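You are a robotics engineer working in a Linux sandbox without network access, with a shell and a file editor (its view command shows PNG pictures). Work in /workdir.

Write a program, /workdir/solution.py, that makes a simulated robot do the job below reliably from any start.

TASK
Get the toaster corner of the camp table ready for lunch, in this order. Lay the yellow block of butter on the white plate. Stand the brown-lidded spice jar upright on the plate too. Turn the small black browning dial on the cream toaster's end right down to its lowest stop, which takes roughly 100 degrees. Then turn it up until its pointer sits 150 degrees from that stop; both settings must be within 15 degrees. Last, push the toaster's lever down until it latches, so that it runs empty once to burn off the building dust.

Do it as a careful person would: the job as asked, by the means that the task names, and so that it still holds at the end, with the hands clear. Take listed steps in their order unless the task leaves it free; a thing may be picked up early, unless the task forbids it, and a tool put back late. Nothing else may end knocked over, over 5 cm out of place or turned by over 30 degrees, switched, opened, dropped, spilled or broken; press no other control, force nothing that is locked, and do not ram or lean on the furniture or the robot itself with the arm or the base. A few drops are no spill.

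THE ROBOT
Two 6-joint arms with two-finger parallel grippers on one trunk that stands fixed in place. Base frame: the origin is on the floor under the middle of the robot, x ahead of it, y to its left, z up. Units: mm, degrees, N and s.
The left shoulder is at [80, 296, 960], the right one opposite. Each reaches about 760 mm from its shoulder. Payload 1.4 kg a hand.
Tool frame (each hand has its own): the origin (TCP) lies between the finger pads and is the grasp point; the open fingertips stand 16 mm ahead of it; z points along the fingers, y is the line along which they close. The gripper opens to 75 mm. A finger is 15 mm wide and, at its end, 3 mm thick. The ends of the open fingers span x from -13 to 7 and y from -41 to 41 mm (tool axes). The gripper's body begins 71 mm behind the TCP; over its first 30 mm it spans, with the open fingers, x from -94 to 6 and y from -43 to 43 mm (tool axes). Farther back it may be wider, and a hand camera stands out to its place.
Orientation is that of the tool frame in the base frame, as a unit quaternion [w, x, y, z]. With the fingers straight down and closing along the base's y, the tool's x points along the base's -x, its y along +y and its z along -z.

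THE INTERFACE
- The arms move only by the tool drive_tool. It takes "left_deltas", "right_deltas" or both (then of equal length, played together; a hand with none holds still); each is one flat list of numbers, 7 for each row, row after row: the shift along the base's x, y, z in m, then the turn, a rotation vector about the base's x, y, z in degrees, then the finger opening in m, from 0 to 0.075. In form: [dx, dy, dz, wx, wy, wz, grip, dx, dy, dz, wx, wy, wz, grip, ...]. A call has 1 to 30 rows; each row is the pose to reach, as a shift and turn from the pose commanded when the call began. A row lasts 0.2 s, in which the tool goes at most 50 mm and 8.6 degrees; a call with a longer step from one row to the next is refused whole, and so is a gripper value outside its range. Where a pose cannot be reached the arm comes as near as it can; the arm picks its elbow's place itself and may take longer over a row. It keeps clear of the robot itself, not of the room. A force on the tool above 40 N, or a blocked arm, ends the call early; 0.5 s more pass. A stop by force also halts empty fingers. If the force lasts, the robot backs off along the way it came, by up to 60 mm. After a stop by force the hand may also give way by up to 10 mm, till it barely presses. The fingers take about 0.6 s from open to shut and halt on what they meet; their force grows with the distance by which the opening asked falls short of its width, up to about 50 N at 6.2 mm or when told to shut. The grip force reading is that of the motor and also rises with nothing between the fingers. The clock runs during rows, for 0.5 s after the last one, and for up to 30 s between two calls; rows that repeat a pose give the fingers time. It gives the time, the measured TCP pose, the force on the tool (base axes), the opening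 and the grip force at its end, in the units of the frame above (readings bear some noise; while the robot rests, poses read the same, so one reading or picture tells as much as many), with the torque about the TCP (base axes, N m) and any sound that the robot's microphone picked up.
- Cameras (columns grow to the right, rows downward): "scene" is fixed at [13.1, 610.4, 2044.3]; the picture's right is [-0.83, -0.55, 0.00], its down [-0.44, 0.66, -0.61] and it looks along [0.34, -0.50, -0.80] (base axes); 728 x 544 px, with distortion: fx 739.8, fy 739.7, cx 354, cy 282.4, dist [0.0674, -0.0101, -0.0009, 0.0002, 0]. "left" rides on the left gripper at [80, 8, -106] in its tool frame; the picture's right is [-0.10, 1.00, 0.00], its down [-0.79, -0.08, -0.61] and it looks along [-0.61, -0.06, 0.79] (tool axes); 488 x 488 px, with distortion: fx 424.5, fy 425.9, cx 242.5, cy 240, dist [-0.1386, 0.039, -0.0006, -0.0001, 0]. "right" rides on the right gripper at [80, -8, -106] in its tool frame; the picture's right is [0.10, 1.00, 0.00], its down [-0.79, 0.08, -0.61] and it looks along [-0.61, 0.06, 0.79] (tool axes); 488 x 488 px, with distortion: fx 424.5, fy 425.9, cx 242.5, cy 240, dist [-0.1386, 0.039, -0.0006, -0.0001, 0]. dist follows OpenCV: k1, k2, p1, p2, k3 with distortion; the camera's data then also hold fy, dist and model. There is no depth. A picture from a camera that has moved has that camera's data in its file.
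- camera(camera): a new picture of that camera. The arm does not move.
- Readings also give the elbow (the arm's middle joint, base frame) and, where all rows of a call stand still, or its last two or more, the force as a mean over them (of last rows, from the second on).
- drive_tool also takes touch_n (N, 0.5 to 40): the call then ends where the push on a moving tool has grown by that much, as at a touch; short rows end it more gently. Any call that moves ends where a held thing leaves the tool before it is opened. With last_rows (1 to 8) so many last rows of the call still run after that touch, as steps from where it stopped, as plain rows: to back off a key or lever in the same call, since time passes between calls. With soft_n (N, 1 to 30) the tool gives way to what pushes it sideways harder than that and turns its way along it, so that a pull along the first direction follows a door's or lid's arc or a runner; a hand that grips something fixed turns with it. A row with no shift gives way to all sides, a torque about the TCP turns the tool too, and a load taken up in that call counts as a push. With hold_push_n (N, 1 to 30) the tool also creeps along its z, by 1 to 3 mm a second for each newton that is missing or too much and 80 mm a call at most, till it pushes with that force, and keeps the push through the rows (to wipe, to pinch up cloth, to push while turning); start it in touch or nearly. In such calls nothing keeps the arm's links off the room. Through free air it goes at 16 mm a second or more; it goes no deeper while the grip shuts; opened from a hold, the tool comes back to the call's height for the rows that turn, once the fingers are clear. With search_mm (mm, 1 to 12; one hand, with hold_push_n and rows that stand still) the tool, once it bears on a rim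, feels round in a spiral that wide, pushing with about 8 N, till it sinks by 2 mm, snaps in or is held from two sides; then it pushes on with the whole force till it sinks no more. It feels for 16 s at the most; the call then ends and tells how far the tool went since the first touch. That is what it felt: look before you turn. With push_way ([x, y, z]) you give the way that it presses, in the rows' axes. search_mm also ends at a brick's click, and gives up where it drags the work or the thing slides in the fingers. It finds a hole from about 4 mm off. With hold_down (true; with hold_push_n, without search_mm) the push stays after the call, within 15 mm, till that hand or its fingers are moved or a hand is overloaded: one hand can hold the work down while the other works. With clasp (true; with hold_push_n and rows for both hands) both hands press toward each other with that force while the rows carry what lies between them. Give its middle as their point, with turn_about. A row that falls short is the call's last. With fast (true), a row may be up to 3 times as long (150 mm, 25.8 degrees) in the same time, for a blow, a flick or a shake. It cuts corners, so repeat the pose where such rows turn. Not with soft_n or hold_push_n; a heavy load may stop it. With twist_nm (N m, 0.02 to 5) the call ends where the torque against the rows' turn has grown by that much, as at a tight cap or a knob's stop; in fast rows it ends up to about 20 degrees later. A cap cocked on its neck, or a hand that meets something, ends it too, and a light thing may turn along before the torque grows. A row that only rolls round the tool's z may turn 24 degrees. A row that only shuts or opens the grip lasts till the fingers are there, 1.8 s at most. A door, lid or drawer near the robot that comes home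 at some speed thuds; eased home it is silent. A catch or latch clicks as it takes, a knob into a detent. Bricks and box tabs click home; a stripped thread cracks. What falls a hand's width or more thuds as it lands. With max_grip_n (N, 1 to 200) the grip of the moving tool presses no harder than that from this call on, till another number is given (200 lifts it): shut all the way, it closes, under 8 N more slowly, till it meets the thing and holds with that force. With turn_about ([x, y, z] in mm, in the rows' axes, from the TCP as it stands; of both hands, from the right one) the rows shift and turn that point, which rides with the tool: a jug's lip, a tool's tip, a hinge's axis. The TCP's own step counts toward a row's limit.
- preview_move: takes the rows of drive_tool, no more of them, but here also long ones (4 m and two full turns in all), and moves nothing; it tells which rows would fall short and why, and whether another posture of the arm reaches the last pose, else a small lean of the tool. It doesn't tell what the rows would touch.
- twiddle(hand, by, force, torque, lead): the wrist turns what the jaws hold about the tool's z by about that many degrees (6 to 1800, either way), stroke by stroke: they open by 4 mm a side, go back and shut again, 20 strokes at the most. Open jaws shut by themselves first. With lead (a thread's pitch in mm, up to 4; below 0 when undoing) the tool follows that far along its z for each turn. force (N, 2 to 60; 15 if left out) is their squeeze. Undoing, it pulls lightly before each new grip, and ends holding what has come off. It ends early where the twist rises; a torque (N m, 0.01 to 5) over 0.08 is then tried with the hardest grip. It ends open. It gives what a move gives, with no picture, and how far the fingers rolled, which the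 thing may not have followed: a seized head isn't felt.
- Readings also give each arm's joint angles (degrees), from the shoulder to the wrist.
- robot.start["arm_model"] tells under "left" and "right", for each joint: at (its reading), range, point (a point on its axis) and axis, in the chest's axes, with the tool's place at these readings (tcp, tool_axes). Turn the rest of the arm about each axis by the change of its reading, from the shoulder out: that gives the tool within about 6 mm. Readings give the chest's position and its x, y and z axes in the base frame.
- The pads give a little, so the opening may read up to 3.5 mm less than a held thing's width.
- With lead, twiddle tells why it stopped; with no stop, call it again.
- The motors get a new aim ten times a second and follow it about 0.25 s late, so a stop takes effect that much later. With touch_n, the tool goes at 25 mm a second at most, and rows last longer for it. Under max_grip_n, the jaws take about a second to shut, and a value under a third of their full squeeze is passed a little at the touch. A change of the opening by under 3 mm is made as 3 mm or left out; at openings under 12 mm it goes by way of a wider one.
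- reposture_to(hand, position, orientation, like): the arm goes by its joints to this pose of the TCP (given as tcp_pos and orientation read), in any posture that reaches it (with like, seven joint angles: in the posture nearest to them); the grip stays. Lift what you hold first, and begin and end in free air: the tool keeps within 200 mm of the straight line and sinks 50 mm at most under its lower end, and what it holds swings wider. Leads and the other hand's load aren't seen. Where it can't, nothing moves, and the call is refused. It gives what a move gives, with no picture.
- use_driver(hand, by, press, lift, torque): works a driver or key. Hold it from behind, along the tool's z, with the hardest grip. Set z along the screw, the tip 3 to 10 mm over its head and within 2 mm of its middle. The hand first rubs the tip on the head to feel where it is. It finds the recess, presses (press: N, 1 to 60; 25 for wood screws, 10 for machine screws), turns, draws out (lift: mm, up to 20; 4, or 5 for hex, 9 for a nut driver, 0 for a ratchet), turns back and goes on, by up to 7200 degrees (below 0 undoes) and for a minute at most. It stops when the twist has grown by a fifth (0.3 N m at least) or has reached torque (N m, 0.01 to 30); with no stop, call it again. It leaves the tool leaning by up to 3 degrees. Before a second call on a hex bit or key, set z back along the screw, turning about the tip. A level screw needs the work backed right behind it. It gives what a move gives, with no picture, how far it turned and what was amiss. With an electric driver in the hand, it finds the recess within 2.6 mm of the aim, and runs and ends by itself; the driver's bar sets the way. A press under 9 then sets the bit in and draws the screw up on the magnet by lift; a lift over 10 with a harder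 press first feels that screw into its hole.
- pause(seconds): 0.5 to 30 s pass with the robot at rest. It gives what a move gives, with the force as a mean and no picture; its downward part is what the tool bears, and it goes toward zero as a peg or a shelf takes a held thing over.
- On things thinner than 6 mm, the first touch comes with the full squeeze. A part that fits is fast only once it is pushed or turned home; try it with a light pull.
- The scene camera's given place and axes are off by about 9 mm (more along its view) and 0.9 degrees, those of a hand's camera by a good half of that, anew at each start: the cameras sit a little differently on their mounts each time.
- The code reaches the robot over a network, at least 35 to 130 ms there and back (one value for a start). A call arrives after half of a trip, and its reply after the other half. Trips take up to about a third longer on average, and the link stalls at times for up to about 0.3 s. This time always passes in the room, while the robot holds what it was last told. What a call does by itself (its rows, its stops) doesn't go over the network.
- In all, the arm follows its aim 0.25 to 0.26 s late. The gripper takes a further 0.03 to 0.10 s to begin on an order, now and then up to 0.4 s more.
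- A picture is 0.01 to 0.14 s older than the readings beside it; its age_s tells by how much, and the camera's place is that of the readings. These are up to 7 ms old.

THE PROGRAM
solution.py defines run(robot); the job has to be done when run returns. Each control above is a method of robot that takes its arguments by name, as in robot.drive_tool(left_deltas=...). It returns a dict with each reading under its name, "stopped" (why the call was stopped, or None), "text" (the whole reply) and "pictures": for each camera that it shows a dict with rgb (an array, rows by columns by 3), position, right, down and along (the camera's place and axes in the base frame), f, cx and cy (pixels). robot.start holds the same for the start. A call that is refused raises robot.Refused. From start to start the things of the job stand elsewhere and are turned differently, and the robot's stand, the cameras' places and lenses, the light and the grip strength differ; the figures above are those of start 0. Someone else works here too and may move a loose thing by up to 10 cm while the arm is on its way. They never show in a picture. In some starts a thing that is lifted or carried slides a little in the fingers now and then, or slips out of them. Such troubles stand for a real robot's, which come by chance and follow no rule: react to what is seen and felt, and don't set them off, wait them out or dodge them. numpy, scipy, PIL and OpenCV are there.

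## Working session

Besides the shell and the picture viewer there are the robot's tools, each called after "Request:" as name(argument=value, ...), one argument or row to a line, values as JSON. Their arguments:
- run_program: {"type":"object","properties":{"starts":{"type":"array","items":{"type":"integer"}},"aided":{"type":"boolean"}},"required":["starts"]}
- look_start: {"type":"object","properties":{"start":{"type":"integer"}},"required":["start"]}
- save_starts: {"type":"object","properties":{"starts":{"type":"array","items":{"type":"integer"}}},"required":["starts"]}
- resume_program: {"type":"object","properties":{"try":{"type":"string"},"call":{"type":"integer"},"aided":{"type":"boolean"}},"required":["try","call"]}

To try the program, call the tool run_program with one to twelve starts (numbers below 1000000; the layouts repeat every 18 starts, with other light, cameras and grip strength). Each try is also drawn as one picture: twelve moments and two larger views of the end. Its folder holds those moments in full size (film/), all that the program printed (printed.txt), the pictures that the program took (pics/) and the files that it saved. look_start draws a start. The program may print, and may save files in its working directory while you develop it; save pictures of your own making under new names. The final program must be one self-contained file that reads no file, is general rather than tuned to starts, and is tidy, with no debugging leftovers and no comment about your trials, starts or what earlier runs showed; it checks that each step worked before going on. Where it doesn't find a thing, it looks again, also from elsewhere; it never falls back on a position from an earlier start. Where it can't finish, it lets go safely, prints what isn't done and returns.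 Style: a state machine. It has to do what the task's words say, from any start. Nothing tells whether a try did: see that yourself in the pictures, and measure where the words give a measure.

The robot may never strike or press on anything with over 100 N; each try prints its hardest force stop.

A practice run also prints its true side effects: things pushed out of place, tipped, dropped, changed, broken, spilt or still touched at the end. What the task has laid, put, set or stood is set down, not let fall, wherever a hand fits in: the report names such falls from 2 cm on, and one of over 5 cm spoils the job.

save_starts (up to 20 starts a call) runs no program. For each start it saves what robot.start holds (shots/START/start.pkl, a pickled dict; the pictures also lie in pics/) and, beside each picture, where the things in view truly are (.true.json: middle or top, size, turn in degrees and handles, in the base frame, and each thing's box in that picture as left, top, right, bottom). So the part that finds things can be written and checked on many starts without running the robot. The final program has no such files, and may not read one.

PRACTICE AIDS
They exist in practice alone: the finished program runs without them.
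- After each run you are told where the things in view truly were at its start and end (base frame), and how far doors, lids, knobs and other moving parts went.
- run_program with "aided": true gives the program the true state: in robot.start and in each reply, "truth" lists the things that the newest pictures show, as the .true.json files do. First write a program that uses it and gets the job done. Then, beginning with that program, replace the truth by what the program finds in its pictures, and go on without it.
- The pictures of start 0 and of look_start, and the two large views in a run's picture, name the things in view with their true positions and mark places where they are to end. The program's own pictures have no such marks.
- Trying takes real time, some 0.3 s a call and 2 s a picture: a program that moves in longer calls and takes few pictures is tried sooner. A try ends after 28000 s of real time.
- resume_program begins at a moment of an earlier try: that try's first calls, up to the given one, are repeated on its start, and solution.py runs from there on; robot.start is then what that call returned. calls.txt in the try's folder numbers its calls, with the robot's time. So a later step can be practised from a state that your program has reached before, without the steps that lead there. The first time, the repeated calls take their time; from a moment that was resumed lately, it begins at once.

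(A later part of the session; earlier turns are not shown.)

```bash
cd /workdir && wc -l src/*.py && cat src/10_head.py && cat src/30_arm.py
```

```text
  232 src/10_head.py
  200 src/20_vision.py
  272 src/30_arm.py
  255 src/40_plan.py
  499 src/50_job.py
 1458 total
"""Gets the toaster corner ready: butter and spice jar onto the plate, dial set, lever latched.

The scene camera tells roughly where things are. The hand cameras, calibrated on their own
fingertips, guide the last stretch of each move. Units are mm and degrees, in the base frame.
"""
from contextlib import suppress
from dataclasses import dataclass
from enum import Enum, auto
from functools import cached_property
from itertools import islice, product

import cv2
import numpy as np
from scipy.spatial.transform import Rotation

# ---------------------------------------------------------------------------- geometry

X, Y, Z = np.eye(3)
norm = np.linalg.norm


def turn(vector):
    """The rotation matrix of a rotation vector in degrees; also of a stack of them."""
    vector = np.array(vector, float)
    matrices = Rotation.from_rotvec(vector.reshape(-1, 3), degrees=True).as_matrix()
    return matrices.reshape(vector.shape + (3,))


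def turn_vector(matrix):
    return Rotation.from_matrix(np.array(matrix)).as_rotvec(degrees=True)


def about(axis, angle):
    return turn(np.multiply.outer(angle, axis))


def wrap(angle, period=360.0):
    return (angle + period / 2) % period - period / 2


def bearing(vector):
    return np.degrees(np.arctan2(vector[..., 1], vector[..., 0]))


def lattice(*ranges):
    """All points of a grid, from one list of values for each axis."""
    return np.stack(np.meshgrid(*ranges, indexing="ij"), -1).reshape(-1, len(ranges)).astype(float)


def span(reach, step):
    return np.arange(-(reach // step), reach // step + 1) * step


class Pose:
    """A rigid frame, or a stack of them."""

    def __init__(self, p=(0, 0, 0), R=np.eye(3)):
        shape = np.broadcast_shapes(np.shape(p)[:-1], np.shape(R)[:-2])
        self.p, self.R = p + np.zeros(shape + (3,)), R + np.zeros(shape + (3, 3))

    def __call__(self, points):
        return np.asarray(points) @ self.R.swapaxes(-1, -2) + self.p[..., None, :]

    def __mul__(self, other):
        return Pose((self.R @ other.p[..., None])[..., 0] + self.p, self.R @ other.R)

    def __getitem__(self, index):
        index = index if isinstance(index, tuple) else (index,)
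        return Pose(self.p[(*index, slice(None))], self.R[(*index, slice(None), slice(None))])

    def inverse(self):
        return Pose(R=self.R.swapaxes(-1, -2)) * Pose(-self.p)

    def shifted(self, shift):
        return Pose(self.p + shift, self.R)

    def backed(self, distance):
        """Drawn back along its own z."""
        return self.shifted(-distance * self.R[..., 2])

    def nudged(self, step):
        """Shifted by step[:3] and turned about its own origin by step[3:]."""
        return Pose(self.p + step[..., :3], turn(step[..., 3:]) @ self.R)

    def step_to(self, other):
        return np.concatenate([other.p - self.p, turn_vector(other.R @ self.R.swapaxes(-1, -2))], -1)

    @property
    def yaw(self):
        return bearing(self.R[..., 0])


def line(*poses, pace=15.0):
    """Poses along straight legs through the given ones, about pace mm or pace / 5 degrees apart."""
    legs = []
    for start, end in zip(poses, poses[1:]):
        step = start.step_to(end)
        count = int(max(norm(step[:3]), 5 * norm(step[3:])) / pace) + 1
        legs.append(start.nudged(np.linspace(step / count, step, count)))
    return Pose(np.vstack([leg.p for leg in legs]), np.vstack([leg.R for leg in legs]))


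def pointing(heading, pitch):
    """The hand's orientation with the fingers pitched down from level and closing sideways."""
    return about(Z, heading) @ about(Y, np.add(pitch, 90.0))


def box(low, high, bevel=0.0):
    """The corners of a box, with its edges bevelled."""
    low, high = np.array(low, float), np.array(high, float)
    insets = bevel * (1 - np.eye(3)) if bevel else [np.zeros(3)]
    return np.array([c for d in insets for c in product(*zip(low + d, high - d))])


def drum(axis, rings, centre=(0, 0, 0), count=28):
    """Points on a round body about a coordinate axis; rings are (place on the axis, radius)."""
    a = np.arange(count) * 2 * np.pi / count
    points = np.vstack([np.c_[np.full(count, h), r * np.cos(a), r * np.sin(a)] for h, r in rings])
    return np.roll(points, axis, axis=1) + centre


@dataclass(frozen=True)
class Solid:
    """A box from low to high; with two coordinates, a ring about z from (radius, z) to (radius, z)."""
    low: tuple
    high: tuple
    rounding: float = 0.0

    def distance(self, points):
        if len(self.low) == 2:
            points = np.stack([np.hypot(points[..., 0], points[..., 1]), points[..., 2]], -1)
        gaps = np.maximum(self.low - points, points - self.high) + self.rounding
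        return norm(np.maximum(gaps, 0), axis=-1) + np.minimum(gaps.max(-1), 0) - self.rounding


# ---------------------------------------------------------------------------- the things

@dataclass(frozen=True, eq=False)
class Model:
    """Convex parts that stand out from their surroundings in one of a View's colour maps."""
    parts: list
    colour: str
    contrast: float     # a clear edge has at least this step in the colour map
    margin: float       # how far inside and outside the outline the coarse search looks
    agreement: tuple = (0.65, 0.65)     # the share of the outline in sight that must lie on edges, near and far

    @cached_property
    def middle(self):
        return np.vstack(self.parts).mean(0)


@dataclass(frozen=True, eq=False)
class Thing:
    """Its frame has z up and its origin on the table: under its middle, or under the toaster's dial."""
    name: str
    model: Model
    solids: list
    yaws: tuple = (0,)          # the turns that look different
    grips: Pose = None          # the ways to hold it
    spare_grips: Pose = None    # poorer ways, by its top, an end or askew, just to get it to a better place
    width: float = 0.0          # between the fingers
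    squeeze: float = 0.0        # N
    skim: float = 0.0           # how high it is carried over the bare table
    skin: np.ndarray = None     # points on its surface that must clear other things
    marking: str = "bright"     # the colour map in which a slide between the fingers shows


TABLE_Z = 880.0
WORK_AREA = lattice(range(280, 780, 5), range(-340, 340, 5), [TABLE_Z])
WELL_HEIGHT, WELL_RADIUS = 6.0, 75.0
PLATE_PROFILE = (80, 92, 126, 127), (WELL_HEIGHT, 16, 24, 0)    # its height at these distances from its middle
DIAL = Pose((0, 0, 38))
DIAL_DEPTH, DIAL_WIDTH = 10.3, 23.0
LEVER_KNOB = Solid((-27.3, 13.5, 152.4), (-5.0, 46.5, 162.0))
LEVER_TRAVEL = 76.0

PANEL_PARTS = [drum(0, [(-DIAL_DEPTH, 10.2), (1 - DIAL_DEPTH, 11.2), (0, 11.5)], DIAL.p),
               drum(0, [(-3.7, 5.6), (-3, 6.3), (0, 6.3)], DIAL.p + 60 * Y),
               box((-1.1, 26.5, 72.3), (-1, 33.5, 150))]
LEVER_PART = box(LEVER_KNOB.low, LEVER_KNOB.high, bevel=1.8)
SLOT_PARTS = [box((51.2, y, 189.9), (216.5, y + 30, 190)) for y in (-12.6, 43.2)]
TOASTER_END = Model(PANEL_PARTS + [LEVER_PART], "dark", 0.3, 3.0)
PANEL = Model(PANEL_PARTS, "dark", 0.3, 3.0)

CASE = Solid((0, -55, -30), (270, 115, 190), rounding=28.0)
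MICROWAVE = Solid((-275, 350, 0), (200, 900, 278))
MICROWAVE_CONTROLS = Solid((-320, 385, 50), (-270, 900, 230))
COUNTER = Solid((-330, -1500, -400), (600, -290, 35))
TABLE_EDGE = -275.0     # from the toaster's end
LID = drum(2, [(85.5, 18.6), (101, 18.6), (102.5, 17.2)])
JAR_SKIN = drum(2, [(height, 21.5) for height in (0, 25, 50, 75, 103)], count=12)
LYING = Pose((-94, 0, 21.5), about(Y, 90.0))    # the jar's frame in that of the fallen jar, which is under its lid


def grips_at(places, headings, pitches):
    place, heading, pitch = lattice(range(len(places)), headings, pitches).T
    return Pose(np.array(places, float)[place.astype(int)], pointing(heading, pitch))


LYING_GRIPS = grips_at([(-37, 0, 25)], [*span(20, 10), *(180 + span(20, 10))], (40, 45, 50, 55, 60, 70))
TABLE = Thing("table", None, [Solid((-300, -1000, -400), (600, 1000, 0))])
FURNITURE = Thing("furniture", None, [MICROWAVE, MICROWAVE_CONTROLS, COUNTER])
TOASTER = Thing("toaster", Model(SLOT_PARTS + [LEVER_PART], "dark", 0.5, 5.0, (0.5, 0.5)), [CASE], yaws=(-6, 0, 6))
LEVER = Thing("lever", Model([LEVER_PART], "dark", 0.3, 3.0), [LEVER_KNOB])
PLATE = Thing("plate", Model([drum(2, [(23, 134), (25, 134)], count=72)], "bright", 0.06, 6.0, (0.4, 0.4)),
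              [Solid((-100, 0), (100, WELL_HEIGHT)), Solid((84, 0), (135, 18)), Solid((105, 0), (135, 25))])
BUTTER = Thing("butter", Model([box((-50, -27.5, 0), (50, 27.5, 36), bevel=2.2)], "yellow", 0.12, 5.0, (0.4, 0.4)),
               [Solid((-50, -27.5, 0), (50, 27.5, 36))], yaws=tuple(range(0, 180, 10)),
               grips=grips_at([(x, 0, 25) for x in (-9, 0, 9)], (-10, 0, 10, 170, 180, 190),
                              (40, 45, 50, 57, 65, 75, 87)),
               spare_grips=grips_at([(0, 0, 43.5), (-28, 0, 25), (0, 0, 25), (28, 0, 25)], (-20, 0, 20, 160, 180, 200),
                                    (36, 40, 45, 50, 57, 65, 75, 87)),
               width=55.0, squeeze=5.0, skim=20.0, skin=lattice(span(50, 25), span(27.5, 27.5), (0, 36)),
               marking="yellow")
JAR = Thing("jar", Model([LID], "brown", 0.12, 4.0, (0.45, 0.7)), [Solid((-21.5, 0), (21.5, 103))],
            grips=grips_at([(0, 0, 50), (0, 0, 58)], range(0, 360, 15), (30, 35, 40, 50, 60, 75)),
            width=43.0, squeeze=25.0, skim=5.0, skin=JAR_SKIN)
FALLEN_JAR = Thing("fallen jar", Model([LYING(LID)], "brown", 0.12, 4.0, (0.35, 0.45)),
                   [Solid((-94, -21.5, 0), (9, 21.5, 43), rounding=10.0)], yaws=tuple(range(0, 180, 20)),
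                   grips=LYING_GRIPS[LYING_GRIPS.R[:, 0, 2] < 0.6],     # from lower down its body hides its lid
                   width=43.0, squeeze=25.0, skim=20.0, skin=LYING(JAR_SKIN))
JARS = JAR, FALLEN_JAR

# Points of a finger in the tool frame, as (x, distance from the pad's face, z).
FINGERTIP = [(7, 0, 16), (7, 2.8, 16), (-4.1, 0, 16), (-4.1, 2.8, 16), (5.6, 0, -6), (5.6, 8, -6), (-22.3, 0, -6)]
FINGER_ROOT = [(6, 0, -3), (6, 8, -3), (-21, 0, -3), (-97, 0, -49), (-97, 0, -86), (7, 0, -86), (7, 30, -62)]


def finger_pair(points, opening):
    return [(np.array(points, float) + opening / 2 * Y) * [1, side, 1] for side in (1, -1)]



# ---------------------------------------------------------------------------- the arms

SIDES = {"right": 1.0, "left": -1.0}
JOINT_RANGES = np.array([[-148, 173], [-88, 118], [2, 175], [-88, 88], [2, 178], [-110, 110]])
UPPER_ARM, FOREARM, FOREARM_BEND, WRIST_LINK = 264.0, 252.2, 13.76, 74.0
WRIST_TO_TCP = Pose((44, 0, 166.3))
JOINT_PLAY = np.array([0.17, 0.7, 0.5, 0.42, 0.27, 0.25])   # how far friction lets a joint trail its aim
ELBOW_JERK = 0.8        # the elbow sticks, then slips by about this much
PARKED = np.array([0, -40, 128, 76, 90, 0.0])
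LOOKOUT = np.array([0, -40, 104, 84, 90, 0.0])
WIDE = 75.0
EMPTY_GAP = 20.0        # fingers closer than this hold neither the butter nor the jar
ROOM_GOOD, ROOM_ENOUGH = 11.0, 25.0

# The right hand with its camera as spheres in the tool frame: x, y, z, radius. The left one is its mirror image.
HAND = np.vstack([np.c_[lattice((-80, -44, -8), span(30, 30), [-80]), np.full(9, 15)],
                  np.c_[lattice([-44], [0], (-110, -140, -170, -195)), np.full(4, 31)],
                  [(85, -8, -115, 16), (55, -6, -117, 9), (25, -4, -117, 9)]])
# A finger's surface as (x, distance from the pad's face, z), from the tip back.
FINGER_SKIN = np.array([(7, 1.5, 16), (-4, 1.5, 16), (6, 0, -6), (6, 8, -6), (-22, 0, -6),
                        (6, 0, -30), (6, 16, -30), (-22, 12, -30), (-42, 0, -28), (-70, 0, -43), (-96, 0, -48),
                        *lattice((6, -20, -45, -70, -95), [23], (-50, -66))])
# Toward its tip a finger is placed more exactly than the rest of the arm, so its clearance counts for more.
FINGER_WEIGHTS = np.interp(FINGER_SKIN[:, 2], (-50, -6), (1.2, 2.5))
SHORTFALL = 8.0         # a stretched arm may end this far short of a pose
CONTACT_LAG = 16.0      # a hand that falls behind its aim by this much more has met something


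def shoulder_of(side):
    return np.array([60, -300 * side, 960])


def links(side, joints):
    """The frames of the elbow, the forearm's end, the wrist centre and the TCP."""
    q1, q2, q3, q4, q5, q6 = np.moveaxis(joints, -1, 0)
    shoulder = Pose(shoulder_of(side), about(Z, side * q1)) * Pose(20 * X, about(Y, q2 - 90))
    elbow = shoulder * Pose(UPPER_ARM * X, about(Y, q3 - FOREARM_BEND))
    forearm = elbow * Pose(FOREARM * X, about(Y, q4 + FOREARM_BEND))
    wrist = forearm * Pose(WRIST_LINK * X)
    hand = wrist * Pose(R=pointing(side * (90 - q5), 0) @ about(Z, side * q6))
    return elbow, forearm, wrist, hand * WRIST_TO_TCP


def forward(side, joints):
    return links(side, joints)[-1]


def solve(side, tcp):
    """The joint angles for TCP poses, and how much reach is to spare (below zero: out of reach)."""
    wrist = (tcp * WRIST_TO_TCP.inverse()).p - shoulder_of(side)
    heading = bearing(wrist)
    R = about(Z, -heading) @ tcp.R
    pitch = np.arctan2(-R[..., 2, 2], R[..., 0, 2])
    swing = np.degrees(np.arcsin(np.clip(R[..., 1, 2], -1, 1)))
    roll = bearing((about(Y, -90.0) @ about(Z, -swing) @ about(Y, -np.degrees(pitch)) @ R)[..., 0])
    out = np.hypot(wrist[..., 0], wrist[..., 1]) - 20 - WRIST_LINK * np.cos(pitch)
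    down = -wrist[..., 2] - WRIST_LINK * np.sin(pitch)
    stretch = np.hypot(out, down)
    bend = np.arccos(np.clip((stretch ** 2 - UPPER_ARM ** 2 - FOREARM ** 2) / (2 * UPPER_ARM * FOREARM), -1, 1))
    lift = np.arctan2(down, out) - np.arctan2(FOREARM * np.sin(bend), UPPER_ARM + FOREARM * np.cos(bend))
    lift, bend, pitch = np.degrees([lift, bend, pitch])
    joints = np.stack([side * heading, lift + 90, bend + FOREARM_BEND, pitch - lift - bend - FOREARM_BEND,
                       90 - side * swing, side * roll], -1)
    to_stops = np.minimum(joints - JOINT_RANGES[:, 0], JOINT_RANGES[:, 1] - joints).min(-1)
    return joints, np.minimum(UPPER_ARM + FOREARM - stretch, 3 * to_stops)


def joint_line(*stops):
    legs = [np.linspace(a, b, int(np.ceil(abs(b - a).sum() / 4.5)) + 1)[1:] for a, b in zip(stops, stops[1:])]
    return np.vstack([*legs, stops[-1]])


def spheres(side, joints):
    """The arm and hand without the fingers, as centres and radii."""
    elbow, forearm, wrist, tcp = links(side, joints)
    centres = [elbow(lattice(np.linspace(0, FOREARM, 7), [0], [0])), forearm([40 * X]),
               wrist([0 * Z, 35 * Z, 70 * Z]), tcp(HAND[:, :3] * [1, side, 1])]
    return np.concatenate(centres, -2), np.r_[np.full(7, 42), np.full(4, 34), HAND[:, 3]]


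def distance_to(world, points):
    """From each point to the nearest solid of the things in the world, a dict of their poses."""
    nearest = np.full(points.shape[:-1], np.inf)
    for thing, pose in world.items():
        local = (points - pose.p) @ pose.R
        for solid in thing.solids:
            nearest = np.minimum(nearest, solid.distance(local))
    return nearest


class Trouble(Exception):
    """A step went wrong; the state machine decides how to go on."""


class Arm:
    """One arm. Its methods take true poses; error is what the cameras found the readings to be off by."""

    def __init__(self, robot, name):
        self.robot, self.name, self.side = robot, name, SIDES[name]
        self.error = np.zeros(6)
        self.opening = WIDE
        self.slack = np.zeros(6)        # where each joint's aim stands within its play
        self._take(robot.start)
        self.aim = self.joints
        self.given_mount = self.read.inverse() * camera_of(robot.start["pictures"][name])
        self.mount = None               # the camera's pose in the tool frame, once found
        self.white = None               # the table's colour in this camera's first, wide view

    def _take(self, reply):
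        self.reply = reply
        w, x, y, z = reply[f"{self.name}_orientation"]
        self.read = Pose(reply[f"{self.name}_tcp_pos"], Rotation.from_quat([x, y, z, w]).as_matrix())

    @property
    def joints(self):
        return solve(self.side, self.read)[0]

    @property
    def strain(self):
        """How far the joints' aims lie beyond them, apart from their play: the mark of a load."""
        return self.aim - self.joints - self.slack

    @property
    def lag(self):
        """The same strain, as the shift and turn of the hand."""
        return self.read.step_to(forward(self.side, self.aim - self.slack))

    @property
    def pose(self):
        return self.read.nudged(self.error)

    @property
    def gap(self):
        return self.reply[f"{self.name}_opening"]

    def solve(self, poses):
        return solve(self.side, poses.nudged(-self.error))

    def room(self, joints, world, opening=WIDE, tips=True):
        """The clearance of the arm from the world at these joint angles, with or without the fingertips."""
        centres, radii = spheres(self.side, joints)
        first = 0 if tips else 2
        fingers = forward(self.side, joints).nudged(self.error)(np.vstack(finger_pair(FINGER_SKIN[first:], opening)))
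        return np.minimum((distance_to(world, centres + self.error[:3]) - radii).min(-1),
                          (np.tile(FINGER_WEIGHTS[first:], 2) * distance_to(world, fingers)).min(-1))

    def rate(self, poses, world, opening=WIDE, tips=True, doubt=0.0):
        """For a stack of poses, the lesser of the reach to spare and the clearance beyond doubt."""
        joints, rating = self.solve(poses)
        within = rating > 0
        if within.any():
            rating[within] = np.minimum(rating[within], self.room(joints[within], world, opening, tips) - doubt)
        return np.minimum(rating, ROOM_ENOUGH)

    def follow(self, path, more_strain=0.0, **options):
        """Drives the joints along a path, leading each by its play, its strain and any more that is foreseen."""
        path = np.atleast_2d(path)
        slacks, slack = [], self.slack
        for step in np.diff(path, axis=0, prepend=[self.joints]):
            slack = np.clip(slack + 6 * step, -JOINT_PLAY, JOINT_PLAY)
            slacks.append(slack)
        aims = path + slacks + self.strain + more_strain
        for first in range(0, len(path), 30):
            rows = forward(self.side, self.aim).step_to(forward(self.side, aims[first:first + 30]))
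            rows = np.c_[rows[:, :3] / 1000, rows[:, 3:], np.full(len(rows), self.opening / 1000)]
            self._take(self.robot.drive_tool(**{f"{self.name}_deltas": rows.ravel().tolist()}, **options))
            if self.reply["stopped"]:
                self.aim, self.slack = self.joints, np.zeros(6)
                raise Trouble(f"the {self.name} arm was stopped: {self.reply['stopped']}")
            self.aim, self.slack = aims[first + len(rows) - 1], slacks[first + len(rows) - 1]

    def glide(self, *poses, pace=15.0, **options):
        """Moves the hand along straight legs."""
        joints, spare = self.solve(line(self.pose, *poses, pace=pace))
        if spare[-1] < -SHORTFALL:
            raise Trouble(f"the {self.name} arm cannot reach there")
        self.follow(joints, **options)

    def settle(self, pose, within=3.0, most_lag=CONTACT_LAG, **options):
        """Goes to a pose and corrects until the readings agree with it, sparing the elbow small steps."""
        free = self.lag
        for _ in range(4):
            off = self.pose.step_to(pose)
            if norm(off[:3]) < within and norm(off[3:]) < 3:
                return
            if norm(off) > 10 or abs(self.solve(pose)[0] - self.joints)[2] > ELBOW_JERK:
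                self.glide(pose, **options)
            else:
                slopes = self.read.step_to(forward(self.side, self.joints + 0.01 * np.diag([1, 1, 0, 1, 1, 1]))) / 0.01
                self.follow(self.joints + np.linalg.lstsq(slopes.T, off, rcond=0.01)[0])
            if norm((self.lag - free)[:3]) > most_lag:
                raise Trouble(f"the {self.name} hand has met something")

    def back_off(self, distance, rise=10.0):
        """Stops pressing and draws the hand back along its fingers and up, if it can."""
        joints, spare = self.solve(line(self.pose, self.pose.backed(distance).shifted(rise * Z), pace=10.0))
        path = np.vstack([[self.joints] * 2, joints if spare.min() > 0 else self.joints])
        self.follow(path, more_strain=-np.outer(np.minimum(np.arange(1, len(path) + 1) / 3, 1), self.strain))

    def set_fingers(self, opening, squeeze=200, **options):
        self.opening = opening
        self.follow([self.joints] * (2 if opening else 8), max_grip_n=squeeze, **options)

    def view(self):
        """A new picture from the hand's camera, with the fingers left out."""
        picture = self.robot.camera(camera=self.name)["pictures"][self.name]
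        self.read = camera_of(picture) * self.given_mount.inverse()
        if self.mount is None and self.gap > 60:
            self.mount = self._find_mount(View(picture, self.pose * self.given_mount, self.white))
        view = View(picture, self.pose * (self.mount or self.given_mount), self.white)
        self.white = view.white
        view.hide(self.pose(part) for points in (FINGERTIP, FINGER_ROOT) for part in finger_pair(points, self.gap))
        return view

    def _find_mount(self, view):
        tips = Model(finger_pair(FINGERTIP, self.gap), "dark", 0.25, 1.5)
        places = self.pose.p + lattice(span(15, 1), span(15, 1), span(15, 3)) @ view.camera.R.T
        hand = view.fit(tips, view.search(tips, places, [self.pose.R]) or self.pose, (4, 4, 4, 0.4, 0.4, 0.4))
        view.hide(hand(part) for part in finger_pair(FINGER_ROOT, self.gap))
        return hand.inverse() * view.camera if view.match(tips, hand)[1] > 0.85 else None

    def imprint(self, colour):
        """The edges across the strip of a new picture that shows what lies between the fingers."""
        view = self.view()
        column = int(view.project(self.pose.p)[0])
        image = cv2.GaussianBlur(view.colours[colour], (0, 0), 3)
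        return np.diff(image[:int(0.8 * len(image)), column - 35:column + 35], axis=0)

    def correct(self, seen, true):
        """Takes in that the hand's camera saw a thing at one pose which truly has another."""
        self.error = self.read.step_to(true * seen.inverse() * self.pose)

    def bodies(self):
        """Convex bodies that cover the arm and its fingers."""
        centres, radii = spheres(self.side, self.joints)
        ball = drum(2, [(-1, 0.5), (0, 1.15), (1, 0.5)], count=8)
        return ([centre + self.error[:3] + (radius + 10) * ball for centre, radius in zip(centres, radii)]
                + [self.pose(np.vstack(finger_pair(FINGER_SKIN, self.gap + 10)))])

    def way(self, start, goal, world):
        """A path of joint angles that keeps about as clear of the world as its ends do, or None."""
        ends = np.array([start, goal])
        start_room, goal_room = self.room(ends, world, self.opening)
        wanted = min(start_room - 2, max(goal_room - 2, 0), ROOM_ENOUGH)
        best, best_room = None, min(wanted, ROOM_GOOD) - 1
        for via in sorted([goal, *self.waypoints(ends)], key=lambda via: abs(ends - via).sum().round(3)):
            path = joint_line(start, via, goal)
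            room = self.room(path, world, self.opening).min()
            if room >= wanted:
                return path
            if room > best_room:
                best, best_room = path, room
        return best

    def waypoints(self, ends):
        """Postures that are drawn in, raised or swung to the robot's middle from the ends and middle of a way."""
        out, up = lattice((0, -50, -110, -180), (0, 50, 110)).T
        inner = ends[:, 0].max()
        for joints in (*ends, ends.mean(0), PARKED):
            for heading in {joints[0], inner, inner + 12}:
                tcp = forward(self.side, np.r_[heading, joints[1:]])
                vias, spare = solve(self.side, tcp.shifted(np.c_[out, 0 * out, up] @ about(Z, self.side * heading).T))
                yield from vias[spare > 10]

    def travel(self, goal, world):
        """Takes the empty hand to these joint angles, clear of the world."""
        path = self.way(self.joints, goal, world)
        if path is None:
            raise Trouble(f"the {self.name} arm finds no clear way")
        self.aim = self.joints + self.slack + np.clip(self.strain, -1, 1)   # a free hand bears no load
        self.follow(path)
```

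```bash
cd /workdir && cat src/50_job.py
```

```text
# ---------------------------------------------------------------------------- the job

GRAZING_ANGLE = 33.0    # a scene camera that stands lower than this over the table has a grazing view
DIAL_TO_STOP, DIAL_SETTING = 100.0, 150.0
DIAL_SQUEEZE = 10.0
LEVER_DOUBLING = 60.0   # the lever pushes back twice as hard this far down as at the top
FELT_LAG = (52.0, 8.0)  # the most that the hand is left to trail its aim at rest, in mm and degrees
MOST_TROUBLES = 7       # in a row, before the job is given up
MOST_STATES = 200


class Step(Enum):
    BUTTER = "butter laid on the plate"
    JAR = "spice jar stood on the plate"
    DIAL_DOWN = "dial turned down to its stop"
    DIAL_UP = "dial turned up by 150 degrees"
    LEVER = "lever latched"


class State(Enum):
    PARK = auto()
    ORIENT = auto()
    SURVEY = auto()
    INSPECT = auto()
    CHOOSE = auto()
    PICK = auto()
    CARRY = auto()
    REPLAN = auto()
    SET_DOWN = auto()
    REACH_DIAL = auto()
    DIAL_DOWN = auto()
    DIAL_UP = auto()
    REACH_LEVER = auto()
    PRESS_LEVER = auto()
    CHECK_LEVER = auto()
    RECOVER = auto()
    GIVE_UP = auto()
    END = auto()


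class Job:
    """The state machine. Each state is a method that does one step, checks it and names the next state."""

    def __init__(self, robot):
        self.robot = robot
        self.arms = [Arm(robot, name) for name in SIDES]
        self.arm = self.arms[0]     # the arm at work
        self.world = {}             # the pose of each thing found
        self.places = WORK_AREA     # where things are sought
        self.scene_excess = 0.0     # how much too high the scene camera's given place is
        self.todo = list(Step)
        self.troubles = 0
        self.after_parking = State.ORIENT
        self.transfer = None
        self.holding = False
        self.first_hold = None      # the fingers' gap and the imprint of the thing as it was gripped
        self.slides = 0
        self.strokes = None         # the hand's tilt and its range of swings at the dial
        self.stalls = 0             # strokes in a row that the dial did not follow
        self.dial_start = None      # the pointer's angle as it was found
        self.dial_stop = None       # and at the lowest stop
        self.push = None            # the hand's pose on top of the lever
        self.pushes = 0

    def run(self):
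        state = State.PARK
        for _ in range(MOST_STATES):
            try:
                state = getattr(self, state.name.lower())()
            except (Trouble, self.robot.Refused) as trouble:
                print(f"{state.name}: {trouble}")
                self.troubles += 1
                state = State.RECOVER if self.troubles < MOST_TROUBLES else State.GIVE_UP
            if state is State.END:
                return
        self.give_up()

    def done(self, step):
        if step in self.todo:
            self.todo.remove(step)
            self.troubles = 0
            print("done:", step.value)

    # ------------------------------------------------------------------------ looking

    def scene(self):
        picture = self.robot.camera(camera="scene")["pictures"]["scene"]
        view = View(picture, camera_of(picture).shifted(-self.scene_excess * Z))
        ray = view.camera.p - WORK_AREA.mean(0)
        view.grazing = ray[2] < np.sin(np.radians(GRAZING_ANGLE)) * norm(ray)
        for arm in self.arms:
            view.hide(arm.bodies())
        return view

    def views(self, sought=()):
        """The scene camera's view and then, as more are asked for, the raised hands' views, tied to a known thing."""
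        yield self.scene()
        for heading, arm in product((25, 40, 10), self.arms):
            arm.follow(joint_line(arm.joints, np.r_[heading, LOOKOUT[1:]]))
            view = arm.view()
            arm.follow(joint_line(arm.joints, PARKED))
            marks = [(model, self.world[thing]) for thing, model in ((PLATE, PLATE.model), (TOASTER, PANEL))
                     if thing in self.world and thing not in sought]
            if not marks or any(view.tie(*mark) for mark in marks):
                yield view

    def grounded(self, view, thing, seen):
        """The pose of a thing that was seen, moved along the line of sight onto the table or the plate."""
        pose, middle = view.slid_to(TABLE_Z, thing.model, seen), [thing.model.middle]
        for _ in range(3 if thing.grips else 0):
            height = resting(self.world[PLATE], thing, pose)(middle)[0, 2] - thing.model.middle[2]
            pose = view.slid_to(height, thing.model, seen)
        return resting(self.world[PLATE], thing, pose) if thing.grips else pose

    def note(self, thing, pose):
        if thing in JARS:
            self.world = without(without(self.world, JAR), FALLEN_JAR)
        if thing is FALLEN_JAR and (pose * LYING).R[2, 2] > 0.7:
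            thing, pose = JAR, pose * LYING
        self.world[thing] = pose
        if thing is TOASTER:
            self.world[LEVER] = pose

    def find(self, *things):
        """Looks for the things, in this order and from one place after another, until all are found."""
        missing = list(things)
        for view in self.views(missing):
            for thing in things:
                if thing is BUTTER and JAR in self.world:
                    view.hide([self.world[JAR](JAR.skin)])
                if thing in missing and view.can_place(thing) and (PLATE not in missing or not thing.grips):
                    seen = view.find_among(self.places, thing)
                    if seen is not None:
                        self.note(thing, self.grounded(view, thing, seen))
                        missing.remove(thing)
            if not missing:
                return
        raise Trouble(f"the {missing[0].name} is nowhere in sight")

    def refind(self, view, thing, reach):
        """The pose of a thing within reach of where it was, or None."""
        if thing not in self.world or not view.can_place(thing):
            return None
        seen = view.find_near(thing.model, self.world[thing], reach)
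        return seen and self.grounded(view, thing, seen)

    def sees_change(self):
        """Looks, with a thing in hand, whether any of the others has been moved."""
        view, held, changed = self.scene(), self.transfer.thing, False
        view.hide([(self.arm.pose * self.transfer.grip.inverse())(1.2 * held.skin)])
        for thing in (PLATE, JAR, BUTTER):
            pose = thing is not held and self.refind(view, thing, 110)
            if pose and norm(pose.p - self.world[thing].p) > 12:
                self.world[thing], changed = pose, True
        return changed

    def sight(self, thing, model, reach, leeway, yaws=(0,), tolerance=18.0):
        """Corrects the working arm's pose by a look at a thing. One that is far from its place has been moved."""
        view, expected = self.arm.view(), self.world[thing]
        seen = view.find_near(model, expected, reach, leeway, yaws, depth=reach / 2)
        if seen is None:
            raise Trouble(f"the {thing.name} is not in sight where it was")
        off = norm(seen([model.middle]) - expected([model.middle]))
        if off > tolerance + 6 * self.troubles:
            raise Trouble(f"the {thing.name} is {off:.0f} mm from where it was")
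        self.arm.correct(seen, expected)
        return view, seen

    def approach(self, arm, pose):
        """Puts an arm to work and brings its open hand to a pose."""
        self.arm, arm.opening = arm, WIDE
        arm.travel(arm.solve(pose)[0], self.world)

    # ------------------------------------------------------------------------ getting one's bearings

    def park(self):
        """Draws both hands back from the table, clear of the things and out of the scene camera's way."""
        for arm in self.arms:
            if not self.world:
                arm.follow(joint_line(arm.joints, np.r_[arm.joints[0], PARKED[1:]], PARKED))
            elif abs(arm.joints - PARKED).max() > 6:
                arm.travel(PARKED, self.world)
        return self.after_parking

    def orient(self):
        """Finds the toaster, which marks the furniture too, and ties each arm to it by a look at its end."""
        view, leeway = self.scene(), (40, 40, 40, 0.7, 0.7, 5)
        seen = view.find_among(self.places, TOASTER, leeway) or view.find_among(self.places, PLATE, leeway)
        if seen is not None:
            self.scene_excess += seen.p[2] - TABLE_Z
        self.find(TOASTER, PLATE)
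        toaster = self.world[TABLE] = self.world[FURNITURE] = self.world[TOASTER]
        self.places = WORK_AREA[toaster.inverse()(WORK_AREA)[:, 0] > TABLE_EDGE]
        for arm in self.arms:
            shoulder = shoulder_of(arm.side)
            heading = bearing(toaster.p - shoulder)
            arm.error[:2] = self.arm.error[:2]
            self.approach(arm, Pose(shoulder + about(Z, heading) @ (370, 0, 120), pointing(heading, 62)))
            self.sight(TOASTER, TOASTER_END, 70, (40, 40, 20, 3, 3, 3), tolerance=90.0)
            arm.travel(PARKED, self.world)
        self.after_parking = State.SURVEY
        self.find(JAR)
        return State.SURVEY

    def survey(self):
        """Sees where everything is. From afar a fallen jar can pass for a standing one, so a moved one is inspected."""
        self.find(TOASTER, PLATE, BUTTER)
        if JAR in self.world and (self.troubles < 2 or Step.JAR not in self.todo):
            for view in islice(self.views(), 3):
                if pose := self.refind(view, JAR, 25):
                    self.note(JAR, pose)
                    return State.CHOOSE
        return State.INSPECT

    def inspect(self):
        """Seeks the jar from close above, where it seems to be and then all over, and sees how it stands or lies."""
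        scene = self.scene()
        guesses = [(jar, scene.find_among(self.places, jar)) for jar in JARS if scene.can_place(jar)]
        lids = [pose([jar.model.middle])[0] for jar, pose in guesses if pose]
        lids = lids or [self.world[jar]([jar.model.middle])[0] for jar in JARS if jar in self.world]
        spots = self.world[TABLE](lattice((-190, -100), (-140, 0, 140, 260), [30]))
        for spot in [np.mean(lids, axis=0), *spots] if lids else spots:
            self.approach(*plan_look(self.arms, self.world, spot))
            view = self.arm.view()
            self.park()
            for jar in JARS:
                seen = view.find_among(self.places, jar)
                if seen is not None and seen.p[2] > TABLE_Z - 18:   # lower still, it cannot be standing
                    self.note(jar, self.grounded(view, jar, seen))
                    if JAR in self.world:
                        self.note(JAR, self.refind(scene, JAR, 30) or self.world[JAR])
                    return State.CHOOSE
        raise Trouble("the jar is nowhere in sight")

    def choose(self):
        """Decides by where the things are what is to be done next."""
        for thing, step in (FALLEN_JAR, Step.JAR), (BUTTER, Step.BUTTER), (JAR, Step.JAR):
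            if thing in self.world:
                if self.is_served(thing):
                    self.done(step)
                    continue
                self.todo = [other for other in Step if other in self.todo or other is step]
                self.transfer = plan_next(self.arms, self.world, thing)
                if self.transfer is None:
                    raise Trouble(f"neither arm can take the {thing.name} where it belongs")
                return State.PICK
        return State.REACH_DIAL if Step.DIAL_UP in self.todo else State.REACH_LEVER

    def is_served(self, thing):
        """Whether it is in the plate's well; the butter has to leave room for the jar."""
        if thing is FALLEN_JAR or norm((self.world[thing].p - self.world[PLATE].p)[:2]) > WELL_RADIUS - 15:
            return False
        return thing is JAR or self.is_served(JAR) or roomiest_spot(self.world)[1] > JAR.width / 2

    # ------------------------------------------------------------------------ the butter and the jar

    def pick(self):
        """Closes in on the thing by sight, grips it and lifts it."""
        arm, thing, grip = self.transfer.arm, self.transfer.thing, self.transfer.grip
        hand = self.world[thing] * grip
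        leeway = (20, 20, 12, 2, 2, 6) if thing is BUTTER else (20, 20, 12, 0.3, 0.3, 0.1)
        self.approach(arm, hand.backed(HOVER))
        self.sight(thing, thing.model, 45, leeway, (-8, 0, 8) if thing is BUTTER else (0,))
        arm.settle(hand.backed(HOVER - 10), within=5.0)
        arm.settle(hand.backed(30), within=3.5, pace=10.0)
        self.sight(thing, thing.model, 12, leeway, tolerance=12.0)
        arm.settle(hand, pace=10.0)
        arm.set_fingers(0.0, thing.squeeze)
        if abs(arm.gap - thing.width) > 7:
            raise Trouble(f"the {thing.name} is not gripped: the fingers are {arm.gap:.0f} mm apart")
        self.holding, self.transfer.grip = True, squared(thing, grip).shifted((arm.pose.p - hand.p) * Z)
        self.first_hold = arm.gap, arm.imprint(thing.marking)
        arm.glide(arm.pose.shifted(thing.skim * Z), pace=2.0)
        self.check_hold()
        return State.REPLAN if self.sees_change() else State.CARRY

    def check_hold(self):
        if self.arm.gap < EMPTY_GAP:
            raise Trouble(f"the {self.transfer.thing.name} has slipped out of the fingers")

    def has_slid(self):
        """Whether the thing lies otherwise in the fingers than when it was gripped."""
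        self.check_hold()
        gap, imprint = self.first_hold
        now = np.pad(self.arm.imprint(self.transfer.thing.marking), ((150, 150), (10, 10)))
        pixels = abs(cv2.matchTemplate(now, imprint, cv2.TM_CCORR).max(1).argmax() - 150)
        return gap - self.arm.gap > 2.5 or pixels > 25 + 8 * self.slides

    def carry(self):
        """Carries the thing to just above its goal, keeping it low so that a slip does little harm."""
        arm, thing, grip, goal = self.arm, self.transfer.thing, self.transfer.grip, self.transfer.goal
        _, low, high = carry_way(arm, self.world, thing, grip, arm.pose * grip.inverse(), goal)
        if len(low.p) > 1:
            arm.glide(*low[1:] * grip)
            self.check_hold()
            if self.sees_change():
                return State.REPLAN
        arm.settle(high[0] * grip, within=4.0, pace=10.0, most_lag=np.inf)
        if self.has_slid():
            self.slides += 1
            return self.break_off("it has slid in the fingers")
        arm.glide(*high[1:] * grip, goal.shifted(min(thing.skim + 10, 20) * Z) * grip)
        self.check_hold()
        return State.REPLAN if self.sees_change() else State.SET_DOWN

    def replan(self):
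        """Finds a new goal for the thing in hand: where it belongs, if it is its turn, or else on the table."""
        in_turn = self.transfer.thing is not JAR or self.is_served(BUTTER)
        return self.reroute(proper_goals, table_goals) if in_turn else self.reroute(table_goals)

    def reroute(self, *kinds_of_goals):
        """Sends the thing in hand to the first kind of goal that it can be taken to with good room."""
        thing, grip = self.transfer.thing, self.transfer.grip
        world = {**self.world, thing: raised(thing, self.arm.pose * grip.inverse(), CARRY_HEIGHT)}
        plan = None
        for goals in kinds_of_goals:
            if rating_of(plan) < ROOM_GOOD:
                plan = plan_transfer([self.arm], world, thing, grip[None], *goals(world, thing)) or plan
        if plan is None:
            return self.break_off("there is no way on")
        self.transfer = plan
        return State.CARRY

    def break_off(self, reason):
        """Has the thing in hand set down where it is, to be taken anew."""
        thing = self.transfer.thing
        print(f"the {thing.name} is set down again: {reason}")
        self.transfer.goal = raised(thing, self.arm.pose * self.transfer.grip.inverse(), 0.0)
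        return State.SET_DOWN

    def set_down(self):
        """Lowers the thing until it stands, lets go and backs off."""
        arm, hand = self.arm, self.transfer.goal * self.transfer.grip
        self.lower(hand)
        if arm.pose.p[2] - hand.p[2] > 20 + 8 * self.troubles:
            arm.back_off(10, rise=20.0)
            raise Trouble(f"the {self.transfer.thing.name} has come down on something")
        self.note(self.transfer.thing, self.transfer.goal)
        arm.set_fingers(WIDE)
        self.holding = False
        arm.glide(arm.pose.backed(30).shifted(4 * Z), hand.backed(HOVER), pace=10.0)
        return State.PARK

    def lower(self, over):
        """Lowers the hand through a pose until what it holds stops sinking."""
        heights = [self.arm.pose.p[2]]
        for _ in range(30):
            self.arm.glide(over.shifted((heights[-1] - 7.5 - over.p[2]) * Z), pace=4.0)
            self.check_hold()
            heights.append(self.arm.pose.p[2])
            if len(heights) > 2 and heights[-3] - heights[-1] < 4.5:
                return
        raise Trouble("the held thing meets no ground")

    # ------------------------------------------------------------------------ the dial

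    def reach_dial(self):
        """Brings the open fingers before the dial."""
        plan = plan_strokes(self.arms, self.world)
        if plan is None:
            raise Trouble("neither arm reaches the dial")
        arm, tilt, low, high = plan
        self.strokes, self.stalls = (tilt, low, high), 0
        hand = dial_hold(self.world[TOASTER], tilt, (low + high) / 2)
        self.approach(arm, hand.backed(HOVER))
        self.sight(TOASTER, PANEL, 35, (20, 20, 12, 2, 2, 2), tolerance=25.0)
        arm.opening = DIAL_OPENING
        arm.settle(hand.backed(25), pace=10.0)
        return State.DIAL_DOWN if Step.DIAL_DOWN in self.todo else State.DIAL_UP

    def dial_down(self):
        """Turns the dial down, stroke by stroke, until its pointer no longer follows the hand."""
        pointer = self.read_dial()
        if self.dial_start is None:
            self.dial_start = pointer
        for _ in range(16):
            left = DIAL_TO_STOP + wrap(pointer - self.dial_start)
            pointer = self.stroke(-max(left + 5, 14))
            if self.stalls >= (1 if left < 15 else 3):
                self.dial_stop, self.stalls = pointer, 0
                self.done(Step.DIAL_DOWN)
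                return State.DIAL_UP
        raise Trouble("the dial does not come to its stop")

    def dial_up(self):
        """Turns the dial up until its pointer is at the setting."""
        pointer = self.read_dial()
        for _ in range(18):
            wanted = wrap(self.dial_stop + DIAL_SETTING - pointer)
            if abs(wanted) < 5:
                self.arm.back_off(HOVER)
                self.done(Step.DIAL_UP)
                return State.PARK
            pointer = self.stroke(wanted + 2 * np.sign(wanted))
        raise Trouble("the dial does not come to its setting")

    def read_dial(self):
        view, seen = self.sight(TOASTER, PANEL, 12, (8, 8, 8, 1.5, 1, 1), tolerance=14.0)
        pointer = view.pointer(seen)
        if pointer is None:
            raise Trouble("the dial's pointer is not in sight")
        return pointer

    def stroke(self, wanted):
        """Grips the dial, harder after a stall, turns it by up to this much, lets go and reads the pointer."""
        arm, toaster = self.arm, self.world[TOASTER]
        tilt, low, high = self.strokes
        made = np.clip(wanted, low - high, high - low)
        start, end = (low + high - made) / 2, (low + high + made) / 2
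        swing = bearing((toaster.R.T @ arm.pose.R)[1:, 1])
        arm.glide(*dial_hold(toaster, tilt, np.linspace(swing, start, 5)[1:]).shifted(-5 * toaster.R[:, 0]))
        before = self.read_dial()
        arm.settle(dial_hold(toaster, tilt, start), within=1.7)
        arm.set_fingers(0.0, DIAL_SQUEEZE * min(1 + self.stalls, 3))
        if abs(arm.gap - DIAL_WIDTH) > 5:
            raise Trouble(f"the dial is not gripped: the fingers are {arm.gap:.0f} mm apart")
        arm.glide(*dial_hold(toaster, tilt, np.linspace(start, end, 7)[1:]))
        arm.set_fingers(DIAL_OPENING)
        after = self.read_dial()
        self.stalls = self.stalls + 1 if wrap(after - before) / made < 0.3 else 0
        return after

    # ------------------------------------------------------------------------ the lever

    def reach_lever(self):
        """Brings the shut fingertips over the lever's knob."""
        plan = plan_push(self.arms, self.world)
        if plan is None:
            raise Trouble("neither arm reaches the lever")
        arm, look, self.push = plan
        self.approach(arm, look)
        self.sight(TOASTER, TOASTER_END, 35, (20, 20, 12, 2, 2, 2), tolerance=25.0)
        arm.opening = 0.0
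        arm.settle(self.push.shifted(12 * Z).backed(30), within=4.0, max_grip_n=200)
        arm.settle(self.push.shifted(10 * Z), within=2.5, pace=8.0)
        return State.PRESS_LEVER

    def press_lever(self):
        """Feels how hard the lever pushes back, then takes it down in one stroke that allows for the joints' give."""
        arm, hand = self.arm, self.push
        self.after_parking = State.CHECK_LEVER
        free, depth = arm.strain, -10.0
        for _ in range(14):
            arm.glide(hand.shifted(-(depth + 12) * Z), pace=6.0)
            depth, load = hand.p[2] - arm.pose.p[2], arm.strain - free
            if depth > 30 or (norm(arm.lag.reshape(2, 3), axis=1) > FELT_LAG).any():
                break
        down, up = np.linspace(depth, LEVER_TRAVEL, 15)[1:], np.linspace(LEVER_TRAVEL, 38, 9)[1:]
        loads = (LEVER_DOUBLING + down) / (LEVER_DOUBLING + max(depth, 0)) * 1.2 ** self.pushes
        loads = np.r_[loads, loads[-1] * np.r_[np.linspace(1.05, 1.3, 6), 1.3, 1.3, np.linspace(1.1, 0, 8)]]
        depths = np.r_[down, np.full(8, LEVER_TRAVEL), up]
        self.pushes += 1
        arm.follow(arm.solve(hand.shifted(-np.outer(depths, Z)))[0], more_strain=np.outer(loads - 1, load))
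        arm.glide(hand.shifted(8 * Z))
        arm.back_off(HOVER)
        arm.opening = WIDE
        return State.PARK

    def check_lever(self):
        """Sees, with the hands clear, whether the lever has stayed down."""
        for view in self.views():
            up, down = (view.find_near(LEVER.model, self.world[LEVER].shifted(-depth * Z), 15, (8, 8, 4, 0.3, 0.3, 0.3))
                        for depth in (0, LEVER_TRAVEL))
            if down and not up:
                self.done(Step.LEVER)
                return State.END
            if up and not down:
                self.after_parking = State.SURVEY
                raise Trouble("the lever has come up again")
        raise Trouble("the lever is nowhere in sight")

    # ------------------------------------------------------------------------ when something goes wrong

    def recover(self):
        """Takes what is still held to a free spot; otherwise lets go, backs off and starts afresh."""
        self.holding = self.holding and self.arm.gap > EMPTY_GAP
        if self.holding:
            return self.reroute(table_goals)
        self.arm.set_fingers(WIDE)
        self.arm.back_off(HOVER)
        return State.PARK

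    def give_up(self):
        """Sets down what is held, takes the hands clear and tells what is left."""
        with suppress(Trouble, self.robot.Refused):
            if self.holding:
                self.lower(self.arm.pose)
        self.holding = False
        with suppress(Trouble, self.robot.Refused):
            self.recover()
            self.park()
        print("not done:", "; ".join(step.value for step in self.todo))
        return State.END


def run(robot):
    Job(robot).run()
```

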